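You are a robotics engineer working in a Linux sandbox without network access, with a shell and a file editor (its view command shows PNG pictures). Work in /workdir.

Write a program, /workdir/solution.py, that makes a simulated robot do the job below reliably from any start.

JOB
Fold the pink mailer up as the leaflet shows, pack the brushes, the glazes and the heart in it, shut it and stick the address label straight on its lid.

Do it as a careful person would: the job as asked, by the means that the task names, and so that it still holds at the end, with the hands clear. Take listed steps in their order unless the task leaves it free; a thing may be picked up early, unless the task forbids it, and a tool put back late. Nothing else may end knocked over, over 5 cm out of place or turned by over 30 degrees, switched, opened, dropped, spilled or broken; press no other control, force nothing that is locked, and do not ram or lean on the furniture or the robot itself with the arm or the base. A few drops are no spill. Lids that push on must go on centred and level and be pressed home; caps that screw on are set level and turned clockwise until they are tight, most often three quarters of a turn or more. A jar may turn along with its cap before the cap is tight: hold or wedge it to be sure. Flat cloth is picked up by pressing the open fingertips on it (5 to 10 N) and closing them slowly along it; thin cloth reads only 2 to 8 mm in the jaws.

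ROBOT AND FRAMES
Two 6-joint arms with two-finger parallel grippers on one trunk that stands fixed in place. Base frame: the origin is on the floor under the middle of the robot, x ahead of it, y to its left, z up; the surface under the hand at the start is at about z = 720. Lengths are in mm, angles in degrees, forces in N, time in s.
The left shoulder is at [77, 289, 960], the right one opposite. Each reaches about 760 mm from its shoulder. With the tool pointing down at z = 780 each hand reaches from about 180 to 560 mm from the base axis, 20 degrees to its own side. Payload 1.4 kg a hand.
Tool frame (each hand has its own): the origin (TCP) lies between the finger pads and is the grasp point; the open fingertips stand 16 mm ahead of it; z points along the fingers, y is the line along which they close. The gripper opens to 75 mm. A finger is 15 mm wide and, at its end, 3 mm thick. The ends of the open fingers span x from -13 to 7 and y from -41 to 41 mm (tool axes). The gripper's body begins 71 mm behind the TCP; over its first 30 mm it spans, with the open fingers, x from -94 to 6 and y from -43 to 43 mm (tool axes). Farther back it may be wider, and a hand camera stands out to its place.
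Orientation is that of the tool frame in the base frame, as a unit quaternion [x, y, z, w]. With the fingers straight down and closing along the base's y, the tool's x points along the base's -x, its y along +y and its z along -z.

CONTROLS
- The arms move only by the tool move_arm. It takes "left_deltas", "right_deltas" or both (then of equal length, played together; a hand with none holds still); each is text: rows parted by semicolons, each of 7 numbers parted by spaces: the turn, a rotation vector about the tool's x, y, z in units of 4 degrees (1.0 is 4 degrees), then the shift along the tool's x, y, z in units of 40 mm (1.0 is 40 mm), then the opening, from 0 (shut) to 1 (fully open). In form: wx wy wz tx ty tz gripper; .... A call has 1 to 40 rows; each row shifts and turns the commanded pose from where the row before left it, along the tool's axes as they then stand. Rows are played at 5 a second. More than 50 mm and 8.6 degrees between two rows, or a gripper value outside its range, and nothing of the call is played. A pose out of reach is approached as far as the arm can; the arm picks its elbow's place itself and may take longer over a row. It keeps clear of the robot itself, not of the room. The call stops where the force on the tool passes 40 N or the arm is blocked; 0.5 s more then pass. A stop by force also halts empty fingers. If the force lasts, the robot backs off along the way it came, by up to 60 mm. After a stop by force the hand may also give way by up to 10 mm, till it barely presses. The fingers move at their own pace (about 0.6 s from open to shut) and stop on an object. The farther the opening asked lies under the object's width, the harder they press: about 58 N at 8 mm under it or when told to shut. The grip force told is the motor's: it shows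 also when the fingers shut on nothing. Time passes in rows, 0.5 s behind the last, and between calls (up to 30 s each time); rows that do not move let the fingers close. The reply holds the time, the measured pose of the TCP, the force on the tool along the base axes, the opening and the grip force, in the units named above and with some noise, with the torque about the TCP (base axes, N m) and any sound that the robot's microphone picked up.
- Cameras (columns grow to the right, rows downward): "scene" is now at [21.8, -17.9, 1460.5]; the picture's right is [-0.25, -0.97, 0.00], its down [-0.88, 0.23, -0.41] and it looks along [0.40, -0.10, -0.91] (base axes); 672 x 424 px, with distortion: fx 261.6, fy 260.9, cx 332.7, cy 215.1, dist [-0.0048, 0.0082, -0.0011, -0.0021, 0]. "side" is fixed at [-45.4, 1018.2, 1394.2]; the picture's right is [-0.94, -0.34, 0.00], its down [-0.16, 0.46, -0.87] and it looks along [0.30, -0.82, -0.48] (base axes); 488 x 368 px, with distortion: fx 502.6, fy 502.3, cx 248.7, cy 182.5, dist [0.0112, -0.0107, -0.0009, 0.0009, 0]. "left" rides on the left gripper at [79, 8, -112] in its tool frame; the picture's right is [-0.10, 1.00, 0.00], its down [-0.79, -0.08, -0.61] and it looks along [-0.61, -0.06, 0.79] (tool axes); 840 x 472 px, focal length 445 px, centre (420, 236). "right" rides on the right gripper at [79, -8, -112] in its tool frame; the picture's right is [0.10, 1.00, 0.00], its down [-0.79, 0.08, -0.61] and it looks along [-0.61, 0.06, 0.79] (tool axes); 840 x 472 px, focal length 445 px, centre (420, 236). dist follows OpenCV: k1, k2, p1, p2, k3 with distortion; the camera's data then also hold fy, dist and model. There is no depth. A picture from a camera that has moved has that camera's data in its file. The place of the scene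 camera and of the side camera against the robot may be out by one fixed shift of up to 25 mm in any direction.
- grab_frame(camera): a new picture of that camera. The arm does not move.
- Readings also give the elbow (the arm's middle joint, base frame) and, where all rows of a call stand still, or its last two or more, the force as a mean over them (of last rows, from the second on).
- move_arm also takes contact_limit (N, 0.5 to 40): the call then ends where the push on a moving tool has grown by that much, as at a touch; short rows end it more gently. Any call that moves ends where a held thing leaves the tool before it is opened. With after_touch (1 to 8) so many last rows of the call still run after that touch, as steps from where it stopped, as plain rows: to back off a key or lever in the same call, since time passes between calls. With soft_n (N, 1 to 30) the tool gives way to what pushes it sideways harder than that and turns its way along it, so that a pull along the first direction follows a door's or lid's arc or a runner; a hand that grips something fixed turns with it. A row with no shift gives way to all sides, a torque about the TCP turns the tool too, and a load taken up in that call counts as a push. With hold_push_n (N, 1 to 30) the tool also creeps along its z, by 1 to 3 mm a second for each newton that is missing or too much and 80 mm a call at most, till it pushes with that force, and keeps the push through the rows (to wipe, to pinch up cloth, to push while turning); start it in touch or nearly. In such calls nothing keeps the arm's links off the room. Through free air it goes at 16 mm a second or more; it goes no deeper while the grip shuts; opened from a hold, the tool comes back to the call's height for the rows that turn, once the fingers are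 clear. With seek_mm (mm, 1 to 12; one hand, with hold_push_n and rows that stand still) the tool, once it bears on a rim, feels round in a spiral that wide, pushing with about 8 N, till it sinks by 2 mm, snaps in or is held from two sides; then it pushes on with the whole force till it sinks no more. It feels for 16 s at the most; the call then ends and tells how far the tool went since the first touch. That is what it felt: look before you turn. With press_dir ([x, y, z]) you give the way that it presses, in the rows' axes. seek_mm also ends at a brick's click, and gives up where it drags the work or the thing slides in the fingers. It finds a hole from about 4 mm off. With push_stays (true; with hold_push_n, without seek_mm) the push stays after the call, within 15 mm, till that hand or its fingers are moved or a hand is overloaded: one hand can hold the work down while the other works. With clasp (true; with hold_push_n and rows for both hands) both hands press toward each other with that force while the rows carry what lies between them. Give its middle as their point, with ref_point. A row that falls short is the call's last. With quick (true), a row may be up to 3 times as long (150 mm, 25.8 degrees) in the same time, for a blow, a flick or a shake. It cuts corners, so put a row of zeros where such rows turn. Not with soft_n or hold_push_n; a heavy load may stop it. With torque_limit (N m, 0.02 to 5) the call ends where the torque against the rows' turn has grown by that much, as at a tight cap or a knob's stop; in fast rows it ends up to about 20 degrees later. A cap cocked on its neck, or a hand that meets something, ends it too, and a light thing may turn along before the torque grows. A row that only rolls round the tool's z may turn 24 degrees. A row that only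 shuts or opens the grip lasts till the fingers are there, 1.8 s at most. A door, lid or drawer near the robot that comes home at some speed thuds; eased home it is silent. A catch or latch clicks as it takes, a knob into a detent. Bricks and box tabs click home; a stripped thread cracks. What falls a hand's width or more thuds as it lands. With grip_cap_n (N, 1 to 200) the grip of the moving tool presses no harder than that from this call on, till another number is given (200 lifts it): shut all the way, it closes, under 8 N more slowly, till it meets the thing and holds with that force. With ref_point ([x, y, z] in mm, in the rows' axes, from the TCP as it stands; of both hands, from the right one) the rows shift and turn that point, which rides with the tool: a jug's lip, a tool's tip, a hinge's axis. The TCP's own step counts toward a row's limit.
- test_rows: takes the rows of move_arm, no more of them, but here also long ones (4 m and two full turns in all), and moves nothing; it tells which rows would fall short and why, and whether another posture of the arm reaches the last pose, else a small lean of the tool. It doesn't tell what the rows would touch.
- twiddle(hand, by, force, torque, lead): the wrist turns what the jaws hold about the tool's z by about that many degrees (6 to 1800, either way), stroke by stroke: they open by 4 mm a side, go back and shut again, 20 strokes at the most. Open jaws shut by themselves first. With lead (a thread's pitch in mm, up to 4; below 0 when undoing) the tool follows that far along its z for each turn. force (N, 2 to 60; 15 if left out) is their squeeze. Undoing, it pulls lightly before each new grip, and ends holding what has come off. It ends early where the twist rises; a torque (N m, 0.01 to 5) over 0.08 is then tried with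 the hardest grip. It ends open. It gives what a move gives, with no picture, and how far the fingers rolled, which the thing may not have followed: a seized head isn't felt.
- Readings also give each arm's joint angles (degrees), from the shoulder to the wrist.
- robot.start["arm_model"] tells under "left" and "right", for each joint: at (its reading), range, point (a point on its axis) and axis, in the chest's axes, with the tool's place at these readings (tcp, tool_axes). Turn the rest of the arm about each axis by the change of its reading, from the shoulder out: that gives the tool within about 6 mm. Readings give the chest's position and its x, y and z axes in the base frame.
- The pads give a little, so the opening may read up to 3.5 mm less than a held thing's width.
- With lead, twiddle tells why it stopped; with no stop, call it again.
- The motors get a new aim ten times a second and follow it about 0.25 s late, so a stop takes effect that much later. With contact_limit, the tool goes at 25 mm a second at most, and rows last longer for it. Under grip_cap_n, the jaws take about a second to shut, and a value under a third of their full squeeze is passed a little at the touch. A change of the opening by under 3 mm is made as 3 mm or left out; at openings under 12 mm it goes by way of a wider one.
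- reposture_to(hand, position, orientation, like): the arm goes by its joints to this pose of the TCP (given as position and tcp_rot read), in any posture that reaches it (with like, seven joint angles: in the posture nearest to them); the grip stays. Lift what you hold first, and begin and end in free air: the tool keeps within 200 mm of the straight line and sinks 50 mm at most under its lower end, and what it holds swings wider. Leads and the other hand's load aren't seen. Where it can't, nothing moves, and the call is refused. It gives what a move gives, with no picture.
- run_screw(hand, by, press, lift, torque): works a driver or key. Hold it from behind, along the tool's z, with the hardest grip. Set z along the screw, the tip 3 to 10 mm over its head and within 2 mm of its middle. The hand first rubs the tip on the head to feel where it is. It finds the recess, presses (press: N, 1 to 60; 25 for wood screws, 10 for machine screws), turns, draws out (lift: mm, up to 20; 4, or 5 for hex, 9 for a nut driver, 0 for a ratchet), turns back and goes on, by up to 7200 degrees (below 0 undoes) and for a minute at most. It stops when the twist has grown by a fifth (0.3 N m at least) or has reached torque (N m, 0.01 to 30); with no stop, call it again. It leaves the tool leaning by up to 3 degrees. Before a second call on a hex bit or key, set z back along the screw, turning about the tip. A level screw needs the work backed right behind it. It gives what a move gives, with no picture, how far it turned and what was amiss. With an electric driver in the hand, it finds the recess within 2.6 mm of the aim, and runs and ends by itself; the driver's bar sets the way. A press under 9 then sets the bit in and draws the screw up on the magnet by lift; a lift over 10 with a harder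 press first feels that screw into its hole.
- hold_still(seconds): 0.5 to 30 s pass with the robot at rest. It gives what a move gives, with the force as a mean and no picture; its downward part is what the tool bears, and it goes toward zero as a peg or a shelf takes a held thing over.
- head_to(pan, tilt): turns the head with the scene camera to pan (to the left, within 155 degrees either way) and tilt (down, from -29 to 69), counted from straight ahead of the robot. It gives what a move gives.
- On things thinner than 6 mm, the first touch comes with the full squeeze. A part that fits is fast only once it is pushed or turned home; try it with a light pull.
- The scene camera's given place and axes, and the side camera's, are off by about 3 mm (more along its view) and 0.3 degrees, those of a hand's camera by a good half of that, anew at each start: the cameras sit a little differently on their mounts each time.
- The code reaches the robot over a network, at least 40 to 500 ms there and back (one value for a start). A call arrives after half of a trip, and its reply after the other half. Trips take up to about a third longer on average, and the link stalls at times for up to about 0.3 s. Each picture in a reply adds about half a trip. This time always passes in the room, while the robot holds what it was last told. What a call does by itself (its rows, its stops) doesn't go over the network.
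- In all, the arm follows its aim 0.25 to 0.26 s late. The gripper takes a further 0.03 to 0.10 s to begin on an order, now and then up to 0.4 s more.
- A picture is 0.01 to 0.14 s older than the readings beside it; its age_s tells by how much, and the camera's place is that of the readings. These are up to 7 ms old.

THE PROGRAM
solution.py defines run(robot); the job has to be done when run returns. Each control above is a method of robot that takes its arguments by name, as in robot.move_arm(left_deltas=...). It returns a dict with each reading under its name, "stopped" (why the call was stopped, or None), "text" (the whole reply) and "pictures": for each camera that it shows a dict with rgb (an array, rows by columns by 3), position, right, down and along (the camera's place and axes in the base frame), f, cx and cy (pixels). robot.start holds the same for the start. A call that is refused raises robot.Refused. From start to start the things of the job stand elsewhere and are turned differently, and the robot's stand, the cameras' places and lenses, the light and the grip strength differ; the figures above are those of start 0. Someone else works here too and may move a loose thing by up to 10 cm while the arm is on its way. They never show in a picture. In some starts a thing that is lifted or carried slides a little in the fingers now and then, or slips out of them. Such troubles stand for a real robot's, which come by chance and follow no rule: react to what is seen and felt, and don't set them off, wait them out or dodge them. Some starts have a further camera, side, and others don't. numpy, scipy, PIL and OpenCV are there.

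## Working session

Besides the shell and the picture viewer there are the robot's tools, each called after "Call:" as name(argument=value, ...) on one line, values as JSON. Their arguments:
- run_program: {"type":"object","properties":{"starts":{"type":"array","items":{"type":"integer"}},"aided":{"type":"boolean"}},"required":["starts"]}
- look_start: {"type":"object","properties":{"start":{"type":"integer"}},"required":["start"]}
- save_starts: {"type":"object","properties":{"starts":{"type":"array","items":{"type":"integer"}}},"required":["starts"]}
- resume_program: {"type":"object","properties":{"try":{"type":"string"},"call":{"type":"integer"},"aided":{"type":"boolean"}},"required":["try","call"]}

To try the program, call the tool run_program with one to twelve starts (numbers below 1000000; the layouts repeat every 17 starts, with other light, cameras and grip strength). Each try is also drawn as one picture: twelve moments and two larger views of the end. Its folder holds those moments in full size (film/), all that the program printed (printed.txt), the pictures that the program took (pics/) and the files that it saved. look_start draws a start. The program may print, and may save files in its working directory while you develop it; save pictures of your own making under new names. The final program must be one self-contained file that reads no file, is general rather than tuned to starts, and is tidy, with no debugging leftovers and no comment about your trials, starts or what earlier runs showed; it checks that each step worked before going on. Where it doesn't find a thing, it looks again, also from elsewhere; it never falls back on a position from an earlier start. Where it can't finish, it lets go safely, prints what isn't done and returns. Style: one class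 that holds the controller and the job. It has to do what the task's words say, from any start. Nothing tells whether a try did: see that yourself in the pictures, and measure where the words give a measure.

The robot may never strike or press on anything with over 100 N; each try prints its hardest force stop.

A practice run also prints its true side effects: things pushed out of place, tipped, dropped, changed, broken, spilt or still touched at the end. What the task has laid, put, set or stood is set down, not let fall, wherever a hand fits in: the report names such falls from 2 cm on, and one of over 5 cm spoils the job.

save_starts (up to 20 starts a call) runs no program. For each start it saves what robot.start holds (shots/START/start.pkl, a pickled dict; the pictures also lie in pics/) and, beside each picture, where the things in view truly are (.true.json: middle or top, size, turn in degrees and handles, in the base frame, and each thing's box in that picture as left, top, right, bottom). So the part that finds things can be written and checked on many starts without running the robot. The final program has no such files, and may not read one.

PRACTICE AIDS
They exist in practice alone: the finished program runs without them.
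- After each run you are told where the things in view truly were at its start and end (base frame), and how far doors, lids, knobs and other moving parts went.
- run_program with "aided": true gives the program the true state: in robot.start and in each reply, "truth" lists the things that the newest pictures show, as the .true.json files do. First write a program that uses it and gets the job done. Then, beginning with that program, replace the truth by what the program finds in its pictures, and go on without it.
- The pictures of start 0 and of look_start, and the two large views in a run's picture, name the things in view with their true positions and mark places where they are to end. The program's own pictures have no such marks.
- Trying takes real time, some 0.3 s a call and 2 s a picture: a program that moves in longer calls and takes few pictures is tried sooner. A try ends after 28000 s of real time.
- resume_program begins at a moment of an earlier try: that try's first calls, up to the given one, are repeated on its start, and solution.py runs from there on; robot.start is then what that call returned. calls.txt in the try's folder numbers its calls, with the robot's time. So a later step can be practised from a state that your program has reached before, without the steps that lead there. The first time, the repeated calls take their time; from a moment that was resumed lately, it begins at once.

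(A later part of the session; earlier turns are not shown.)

Call:
resume_program(try="054_start25", call=324)

```text
start 25: the program ran to its end; ended at 813 s after 4 calls; force stops 0; side effects: kit box right back ear is still touched; kit box left inner is still touched; picture: runs/056_start25/film.png
truly, at the start (base frame, mm): pink mailer middle [375.0, -1.0, 721.0], turned -76.0 degrees; brushes middle [533.0, 399.0, 738.0], turned -58.0 degrees; pink mailer inside top [379.0, 0.0, 723.0], turned -76.0 degrees; glazes middle [471.0, 357.0, 739.0], turned -53.0 degrees; heart middle [419.0, 298.0, 738.0], turned -62.0 degrees; address label middle [413.0, -312.0, 795.0], turned -116.0 degrees; label feeder middle [453.0, -332.0, 757.0], turned -116.0 degrees; pink mailer left inner wall middle [326.0, 192.0, 721.0], turned to 0.0 degrees (shut 90.0, open 0.0); pink mailer left wall top middle [334.0, 159.0, 721.0], turned to -0.0 degrees (shut 90.0, open 0.0); pink mailer left outer wall middle [343.0, 125.0, 721.0], turned to -0.0 degrees (shut 90.0, open 0.0); pink mailer left back ear middle [432.0, 139.0, 721.0], turned to 0.0 degrees (shut 90.0, open 0.0); pink mailer left front ear middle [259.0, 94.0, 721.0], turned to -0.0 degrees (shut 90.0, open 0.0); goods board middle [471.0, 357.0, 725.0], turned -56.0 degrees; pink mailer left lid wing middle [523.0, 151.0, 721.0], turned to 0.0 degrees (shut 90.0, open 0.0); pink mailer right inner wall middle [425.0, -194.0, 721.0], turned to 0.0 degrees (shut 90.0, open 0.0); pink mailer back wall middle [463.0, 22.0, 721.0], turned to -0.0 degrees (shut 90.0, open 0.0)
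truly, at the end (base frame, mm): pink mailer middle [383.0, -21.0, 723.0], turned -97.0 degrees; brushes middle [533.0, 399.0, 738.0], turned -58.0 degrees; pink mailer inside top [387.0, -22.0, 725.0], turned -97.0 degrees; glazes middle [471.0, 357.0, 739.0], turned -53.0 degrees; heart middle [419.0, 298.0, 738.0], turned -62.0 degrees; address label middle [413.0, -312.0, 795.0], turned -116.0 degrees; pink mailer right back ear middle [403.0, -118.0, 751.0], turned to 92.4 degrees (shut 90.0, open 0.0); pink mailer left inner wall middle [400.0, 119.0, 809.0], turned to 36.6 degrees (shut 90.0, open 0.0); pink mailer left wall top middle [400.0, 120.0, 775.0], turned to 10.3 degrees (shut 90.0, open 0.0); pink mailer right front ear middle [333.0, -110.0, 757.0], turned to 92.6 degrees (shut 90.0, open 0.0); pink mailer right outer wall middle [368.0, -150.0, 721.0], turned to 1.1 degrees (shut 90.0, open 0.0); pink mailer left outer wall middle [397.0, 98.0, 749.0], turned to 46.8 degrees (shut 90.0, open 0.0); pink mailer right wall top middle [364.0, -185.0, 722.0], turned to 0.5 degrees (shut 90.0, open 0.0); pink mailer left lid wing middle [449.0, 80.0, 847.0], turned to 0.4 degrees (shut 90.0, open 0.0); pink mailer right lid wing middle [423.0, -139.0, 842.0], turned to 0.4 degrees (shut 90.0, open 0.0); pink mailer left back ear middle [425.0, 65.0, 754.0], turned to 99.4 degrees (shut 90.0, open 0.0)
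truly, parts that move: pink mailer left inner wall turns from 90 (shut) to 0 (open) degrees: 0 at the start, 0 to 43.6 on the way, 36.6 at the end; pink mailer left wall top turns from 90 (shut) to 0 (open) degrees: -0 at the start, -0.4 to 11 on the way, 10.3 at the end; pink mailer left outer wall turns from 90 (shut) to 0 (open) degrees: -0 at the start, -0.1 to 46.9 on the way, 46.8 at the end; pink mailer left back ear turns from 90 (shut) to 0 (open) degrees: 0 at the start, 0 to 99.6 on the way, 99.4 at the end; pink mailer left front ear turns from 90 (shut) to 0 (open) degrees: -0 at the start, -4.3 to 161.8 on the way, 92.8 at the end; pink mailer left lid wing turns from 90 (shut) to 0 (open) degrees: 0 at the start, 0 to 0.5 on the way, 0.4 at the end; pink mailer right inner wall turns from 90 (shut) to 0 (open) degrees: 0 at the start, 0 to 34.9 on the way, 12.2 at the end; pink mailer back wall turns from 90 (shut) to 0 (open) degrees: -0 at the start, -0.1 to 92.3 on the way, 92.3 at the end
```

```bash
cd /workdir && R=$(ls -d runs/* | tail -1); ls $R/pics | tail -n 8 | tr '\n' ' '; python3 - <<'EOF'
import glob,cv2,numpy as np
R=sorted(glob.glob('/workdir/runs/*'))[-1]
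fs=sorted(glob.glob(R+'/pics/*.png'))[-4:]; T=[]
for f in fs:
    im=cv2.imread(f)
    if 'scene' in f: im=im[110:320,180:500]
    if 'side' in f: im=im[90:300,100:420]
    T.append(cv2.resize(im,(760,470),interpolation=cv2.INTER_CUBIC))
cv2.imwrite('/tmp/m.png',np.vstack([np.hstack(T[:2]),np.hstack(T[2:])]))
EOF
```

```text
371_scene.json 371_scene.png 372_left.json 372_left.png 373_right.json 373_right.png 374_side.json 374_side.png 
```

View /tmp/m.png

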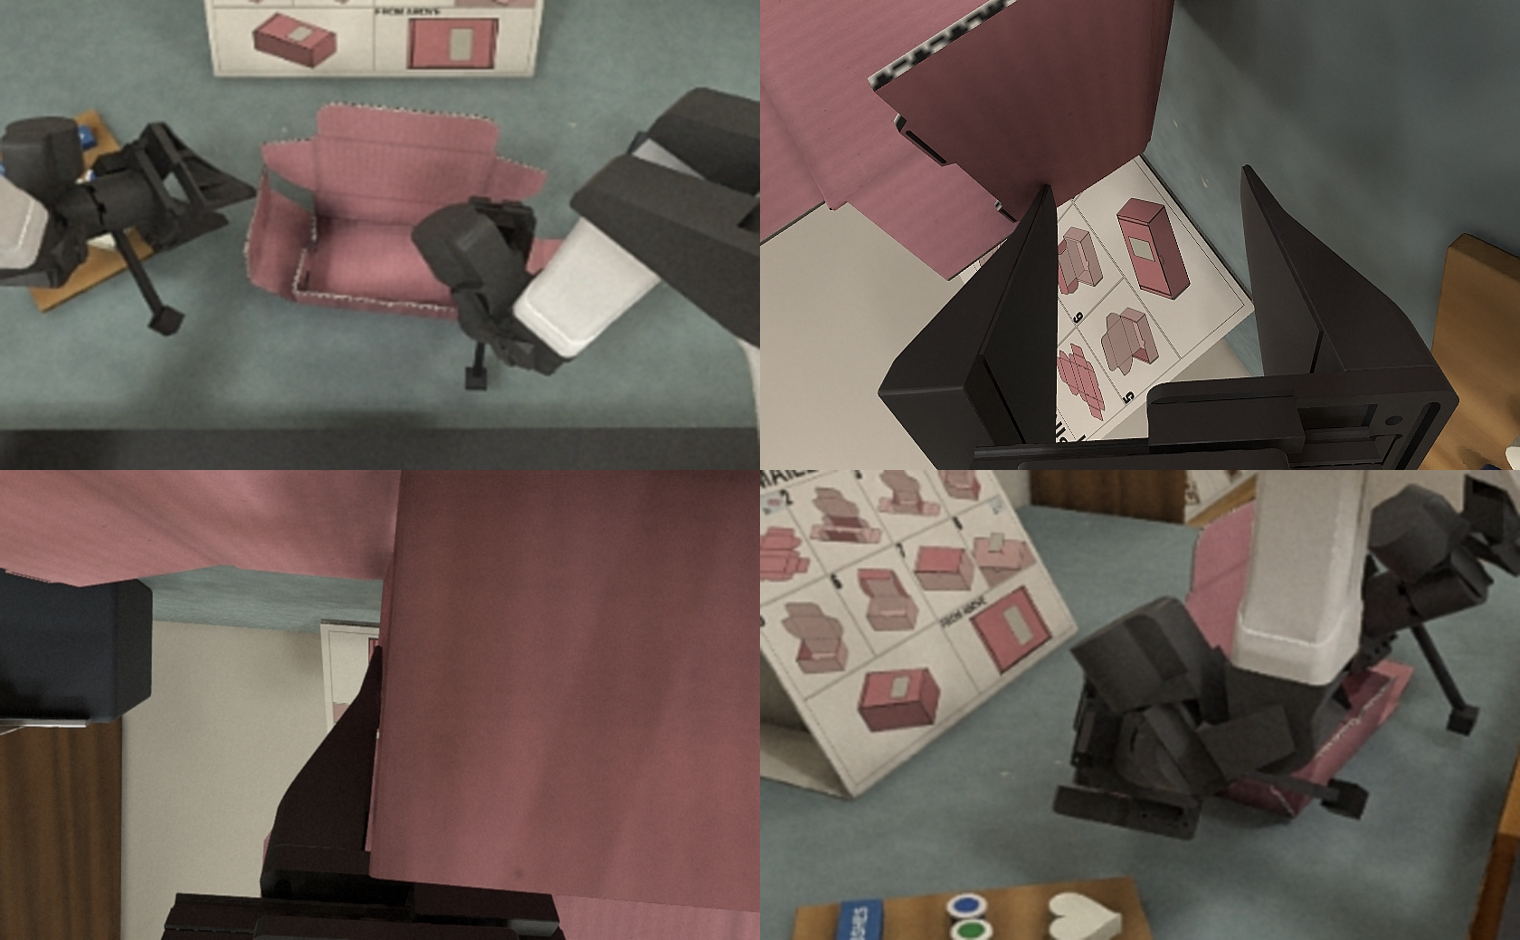

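```bash
cd /workdir && wc -l dev/c*.py && cat dev/c0_head.py
```

```text
   311 dev/c0_head.py
   127 dev/c1_arm.py
   318 dev/c2_see.py
   109 dev/c3_move.py
   294 dev/c4_plan.py
   528 dev/c5_fold.py
    92 dev/c6_lid.py
   112 dev/c7_pack.py
   140 dev/c8_label.py
    93 dev/c9_job.py
  2124 total
"""Fold a roll-end mailer, pack it, shut it and label it, with two soft arms and their cameras."""
from contextlib import suppress
from itertools import chain, islice
from types import SimpleNamespace

import cv2
import numpy as np
from scipy.ndimage import map_coordinates
from scipy.spatial.distance import cdist
from scipy.spatial.transform import Rotation

HANDS = ('left', 'right')
OTHER = {'left': 'right', 'right': 'left'}
SIDE = {'left': -1, 'right': 1}     # sign of the mailer's X on each hand's side
TABLE = 720.0                       # height of the table top
CARD = 2.5                          # thickness of the card
TIP = 16.0                          # the fingertips stand this far ahead of the TCP
PINCH = 56.0                        # the opening with which the fingers come down over a standing panel
DOWN = np.diag([-1.0, 1.0, -1.0])   # tool pointing down, camera toward the robot
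STIFFNESS = np.array([80, 80, 80, 10, 10, 10.0])            # of the joints, N m a radian
FRICTION = np.array([0.2, 0.6, 0.48, 0.25, 0.2, 0.22])      # degrees by which the joints trail
# A finger from its tip backward: z, the x of its sloping back, its thickness. Its front is at x = 7.
FINGER = ((16, -4, 2), (8, -11, 3.5), (0, -18, 5), (-9, -27, 7), (-19, -38, 11), (-30, -50, 15),
          (-38, -72, 18), (-46, -95, 21), (-58, -95, 22))


class Failed(Exception):
    """A step of the job could not be done."""


# ---------------------------------------------------------------- geometry

def unit(v):
    v = np.asarray(v, float)
    return v / np.linalg.norm(v)


def turn(vector):
    """Rotation matrix of a rotation vector in degrees."""
    return cv2.Rodrigues(np.radians(np.asarray(vector, float)))[0]


def rx(a):
    return turn([a, 0, 0])


def ry(a):
    return turn([0, a, 0])


def rz(a):
    return turn([0, 0, a])


def rotvec(R):
    return np.degrees(Rotation.from_matrix(R).as_rotvec())


def pose(p=(0, 0, 0), R=np.eye(3)):
    T = np.eye(4)
    T[:3, :3], T[:3, 3] = R, p
    return T


def inverse(T):
    return pose(-T[:3, :3].T @ T[:3, 3], T[:3, :3].T)


def about(point, R):
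    """The motion that turns by R about a point."""
    return pose(point - R @ point, R)


def apply(T, points):
    return np.asarray(points, float) @ T[:3, :3].T + T[:3, 3]


def nudge(v):
    return pose(v[:3], turn(v[3:6]))


def difference(A, B):
    """Shift and turn that lead from pose B to pose A, along the outer axes."""
    return np.r_[A[:3, 3] - B[:3, 3], rotvec(A[:3, :3] @ B[:3, :3].T)]


def blend(A, B, share):
    d = difference(B, A) * share
    return pose(A[:3, 3] + d[:3], turn(d[3:]) @ A[:3, :3])


def between(A, B, step, swing):
    """Poses after A up to B, at most `step` mm and `swing` degrees apart."""
    d = difference(B, A)
    n = int(max(1, np.ceil(np.linalg.norm(d[:3]) / step), np.ceil(np.linalg.norm(d[3:]) / swing)))
    return [blend(A, B, i / n) for i in range(1, n + 1)]


def wrap(angle, period=360.0):
    return (angle + period / 2) % period - period / 2


def project(cam, T, points):
    """Pixels and depths of points, seen by a camera at pose T."""
    c = (points - T[:3, 3]) @ T[:3, :3]
    depth = np.maximum(c[..., 2], 1.0)
    x, y = c[..., 0] / depth, c[..., 1] / depth
    if cam.dist is not None:
        k1, k2, p1, p2, k3 = cam.dist
        r2 = np.minimum(x * x + y * y, 4.0)
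        k = 1 + r2 * (k1 + r2 * (k2 + r2 * k3))
        x, y = (x * k + 2 * p1 * x * y + p2 * (r2 + 2 * x * x),
                y * k + 2 * p2 * x * y + p1 * (r2 + 2 * y * y))
    return np.stack([cam.fx * x + cam.cx, cam.fy * y + cam.cy], -1), c[..., 2]


def sample(image, uv, outside=np.nan):
    return map_coordinates(image, [uv[..., 1], uv[..., 0]], order=1, cval=outside)


def prism(T, outline, low, high):
    """A convex, anticlockwise outline drawn out along the z of a frame."""
    corners = np.array(outline, float)
    edges = np.roll(corners, -1, 0) - corners
    normals = edges[:, ::-1] * [1, -1] / np.linalg.norm(edges, axis=1)[:, None]
    return SimpleNamespace(T=T, normals=normals, limits=(normals * corners).sum(1), low=low, high=high)


def oblong(length, width, y=0.0):
    return np.array([(1, -1), (1, 1), (-1, 1), (-1, -1)]) * [length / 2, width / 2] + [0, y]


def disc(radius, x=0.0):
    t = np.linspace(0, 2 * np.pi, 24, endpoint=False)
    return np.c_[x + radius * np.cos(t), radius * np.sin(t)]


def block(T, length, width, low, high):
    return prism(T, oblong(length, width), low, high)


def distance(solid, points):
    p = (points - solid.T[:3, 3]) @ solid.T[:3, :3]
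    across = (p[..., :2] @ solid.normals.T - solid.limits).max(-1)
    up = np.maximum(solid.low - p[..., 2], p[..., 2] - solid.high)
    return np.where((across > 0) & (up > 0), np.hypot(across, up), np.maximum(across, up))


PLATE = block(pose([-20, 0, 0]), 410, 1000, 785, 918)       # the slab that the arms stand on, with their margin


def tilted(forward, leftward, twist):
    """The tool pointing down, twisted about the vertical, its fingers then swung forward and to the left."""
    return turn([leftward, -forward, 0]) @ rz(twist) @ DOWN


def hand_shape(opening):
    """Balls (x, y, z, radius) that cover the hand, in the tool's frame."""
    balls = [(x, s * (opening / 2 + y), z, 0)
             for z, back, thick in FINGER for x in np.linspace(back, 7, 2 + int(-back / 24))
             for s in (-1, 1) for y in (0, thick)]
    balls += [(x, y, -62, 6) for x in (-89, -45, 0) for y in (-44, 44)]
    balls += [(x, y, -84, 15) for x in (-79, -44, -9) for y in (-28, 0, 28)]
    balls += [(-44, 0, -118, 34), (-44, 0, -142, 34), (10, 0, -122, 16), (45, 0, -125, 18), (76, 0, -122, 26)]
    return np.array(balls, float)


SHUT_TIP = np.array([(x, s * np.interp(-z, -np.array(FINGER)[:, 0], np.array(FINGER)[:, 2]), z)
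                     for z in np.arange(TIP, -46, -2) for s in (-1, 1)
                     for x in (7, np.interp(-z, -np.array(FINGER)[:, 0], np.array(FINGER)[:, 1]))])


# ---------------------------------------------------------------- the mailer
# Its frame: origin on the table under the middle of the floor, X to the right, Y toward the lid.

def make_panels():
    """Each panel: parent, a point on its crease, the crease's direction, outline in the flat blank."""
    def whole(half):
        return half + [(-x, y) for x, y in half[::-1]]

    panels = {
        'floor': (None, (0, 0), (1, 0), whole([(98.2, -59), (98.2, 59)])),
        'front': ('floor', (0, -59), (-1, 0),
                  whole([(4, -111.5), (9, -115.5), (11, -121.9), (95, -121.9), (95, -59)])),
        'back': ('floor', (0, 59), (1, 0), whole([(95, 59), (95, 122)])),
        'lid': ('back', (0, 122), (1, 0), whole([(87.7, 122), (87.7, 236.5)])),
        'flap': ('lid', (0, 236.5), (1, 0),
                 whole([(82.7, 236.5), (82.7, 273), (80, 283), (72, 291.3), (61, 294.2)])),
    }
    ear = [(95, 62), (146, 62), (150, 66), (150, 104), (124, 118.3), (95, 120)]
    for hand, s in SIDE.items():
        for name, parent, x, outline in (
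                ('front ear', 'front', 95, [(x, -y) for x, y in ear[::-1]]),
                ('back ear', 'back', 95, ear),
                ('outer', 'floor', 98.2, [(98.2, -60.5), (161.2, -60.5), (161.2, 60.5), (98.2, 60.5)]),
                ('top', hand + ' outer', 161.2,
                 [(161.2, -56.7), (168.2, -56.4), (168.2, 56.4), (161.2, 56.7)]),
                ('inner', hand + ' top', 168.2,
                 [(168.2, -56.4), (229.3, -53.5), (229.3, 53.5), (168.2, 56.4)]),
                ('wing', 'lid', 87.7, [(87.7, 124), (97, 126.3), (105, 130), (115, 138), (128.3, 152.7),
                                       (141.1, 174.5), (141.1, 212), (87.7, 230.5)])):
            panels[f'{hand} {name}'] = (parent, (s * x, 0), (0, -s), [(s * u, v) for u, v in outline][::s])
    return panels


def rim_points(outline, spacing=4.0):
    """Points along an anticlockwise outline, with their outward normals."""
    points, normals = [], []
    corners = np.array(outline, float)
    for a, b in zip(corners, np.roll(corners, -1, 0)):
        length = np.linalg.norm(b - a)
        d = (b - a) / length
        for t in np.linspace(2, length - 2, int(length / spacing)):
            points.append([*(a + d * t), CARD / 2])
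            normals.append([d[1], -d[0], 0])
    return np.array(points), np.array(normals)


PANELS = make_panels()
CREASES = [name for name in PANELS if name != 'floor']
WALL = {hand: [f'{hand} {part}' for part in ('outer', 'top', 'inner', 'front ear', 'back ear')] for hand in HANDS}
HULLS = {name: prism(None, cv2.convexHull(np.float32(panel[3]))[:, 0], 0, CARD) for name, panel in PANELS.items()}
RIMS = {name: rim_points(panel[3]) for name, panel in PANELS.items()}


def crease_frame(name):
    """A frame on a panel's crease in the flat blank: x along the crease, y across the panel."""
    _, point, axis, _ = PANELS[name]
    return pose([*point, CARD / 2], rz(np.degrees(np.arctan2(axis[1], axis[0]))))


def spring(name, angle):
    """The torque in N mm with which a crease resists being bent this far for the first time."""
    length = np.ptp(apply(inverse(crease_frame(name)), [(*p, 0) for p in PANELS[name][3]])[:, 0])
    return 0.017 * length * (8.4 + 0.4 * angle)


def panel_poses(angles):
    """For each panel the motion that takes it from the flat blank to its place at these crease angles."""
    poses = {'floor': np.eye(4)}
    for name in CREASES:
        parent, point, axis, _ = PANELS[name]
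        R = turn(np.array([*axis, 0]) * angles.get(name, 0.0))
        poses[name] = poses[parent] @ about(np.array([*point, CARD / 2]), R)
    return poses


# Where the mailer is best placed for a step: its x, y and turn, and how much each may differ. Then spots beside it (X toward
# the working hand, Y) with the least x that keeps that hand off the robot and the most distance from its shoulder.
WISHES = {
    'ear': ((400, -40, -90), (60, 110, 25), [(150, 90, 300, 500)]),
    'front': ((395, -40, -90), (50, 110, 30), [(40, -122, 262, 470)]),
    'side': ((400, -40, -90), (60, 110, 25), [(230, 0, 290, 470), (330, 0, 250, 999)]),
    'back': ((395, -40, -90), (60, 110, 25), [(95, 100, 452, 468)]),
    'roll': ((410, -40, -90), (50, 110, 15), [(95, -120, 256, 999), (330, 10, 250, 999)]),
    'lid': ((412, -30, -91), (25, 70, 8), [(30, -130, 275, 999)]),
}

# The goods: their measures (the jaws close across the width), where along their length they are gripped, and in the
# tray their turn, the row in which they are set down and the row to which they are then nudged.
GOODS = {
    'brushes': SimpleNamespace(length=130, width=28, height=16, handle=0, yaw=0, row=10, end=43.5),
    'glazes': SimpleNamespace(length=112, width=26, height=18, handle=0, yaw=0, row=1, end=16.5),
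    'heart': SimpleNamespace(length=49, width=54, height=17, handle=-10, yaw=90, row=-24, end=-24),
}
LABEL = pose([22, 2, 65.5])     # the label's place on the lid
VIEW = pose([30, 0, -70])   # from a grip back to where the hand's camera sees the whole thing between the fingers


# ---------------------------------------------------------------- how things look from above

WHITE, WOOD, DARK, GREEN, PINK = (205, 203, 190), (140, 103, 62), (48, 50, 52), (115, 128, 125), (195, 140, 143)


def make_looks():
    """Each thing: the area that is compared, then its patches as outline, colour and the height of their sides."""
    t = np.linspace(0, 2 * np.pi, 60, endpoint=False)
    heart = 1.69 * np.c_[5 * np.cos(2 * t) - 13 * np.cos(t) + 2 * np.cos(3 * t) + np.cos(4 * t) - 2.54, 16 * np.sin(t) ** 3]
    pots = list(zip((-43, -14.3, 14.3, 43), ((165, 50, 42), (212, 175, 35), (62, 130, 65), (48, 88, 155))))
    label = [(oblong(50, 76), WHITE, 0), (oblong(37, 13, -22), (120, 120, 112), 0)]
    label += [(oblong(length, 4.5, y) + [length / 2 - 21, 0], (140, 138, 130), 0)
              for length, y in ((30, 29), (31, 16), (40, 7), (41, -2))]
    return {
        'brushes': [oblong(148, 46), (oblong(130, 28), (55, 92, 145), 16), (oblong(113, 9), (115, 135, 165), 0)],
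        'glazes': [oblong(128, 42), *[(disc(13, x), WHITE, 18) for x, _ in pots], *[(disc(8.8, x), c, 0) for x, c in pots]],
        'heart': [disc(38, -2), (heart, WHITE, 17)],
        'board': [np.r_[oblong(210, 280)[[0, 1, 2, 3, 0]], oblong(140, 205)[[0, 1, 2, 3, 0]]], (oblong(170, 240), WOOD, 10)],
        'label': [oblong(62, 88), *label],
        'feeder': [oblong(160, 190, 30), (oblong(120, 110, 49), DARK, 75), *label],
        'leaflet': [oblong(480, 44, -8), (oblong(420, 60, 30), WHITE, 0)],
    }


LOOKS = make_looks()
BOARD, FEEDER = 10.0, 75.0      # heights of the goods' board and of the label's feeder


# ---------------------------------------------------------------- what is estimated
# One Gaussian estimate holds the mailer's place and creases and the errors of the cameras and arms.

BOX = slice(0, 3)
FOLDS = slice(3, 3 + len(CREASES))
ERRORS = {'scene': slice(FOLDS.stop, FOLDS.stop + 6),
          'left': slice(FOLDS.stop + 6, FOLDS.stop + 26),
          'right': slice(FOLDS.stop + 26, FOLDS.stop + 46)}
STATES = ERRORS['right'].stop
SCENE_SPREAD = [12, 12, 15, 0.3, 0.3, 0.3]
# An arm's errors: six joint offsets, shift and tilt of its base, the camera's mount, sag of the wrist.
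ARM_SPREAD = [0.7, 0.8, 0.6, 3, 2.5, 3, 9, 4, 2, 0.5, 0.6, 1.5, 1.5, 2.5, 0.2, 0.2, 0.2, 0.02, 0.2, 0.4]
SHOT_SPREAD = [0.4, 0.4, 0.4, 0.08, 0.08, 0.08]     # what differs from one picture to the next
```

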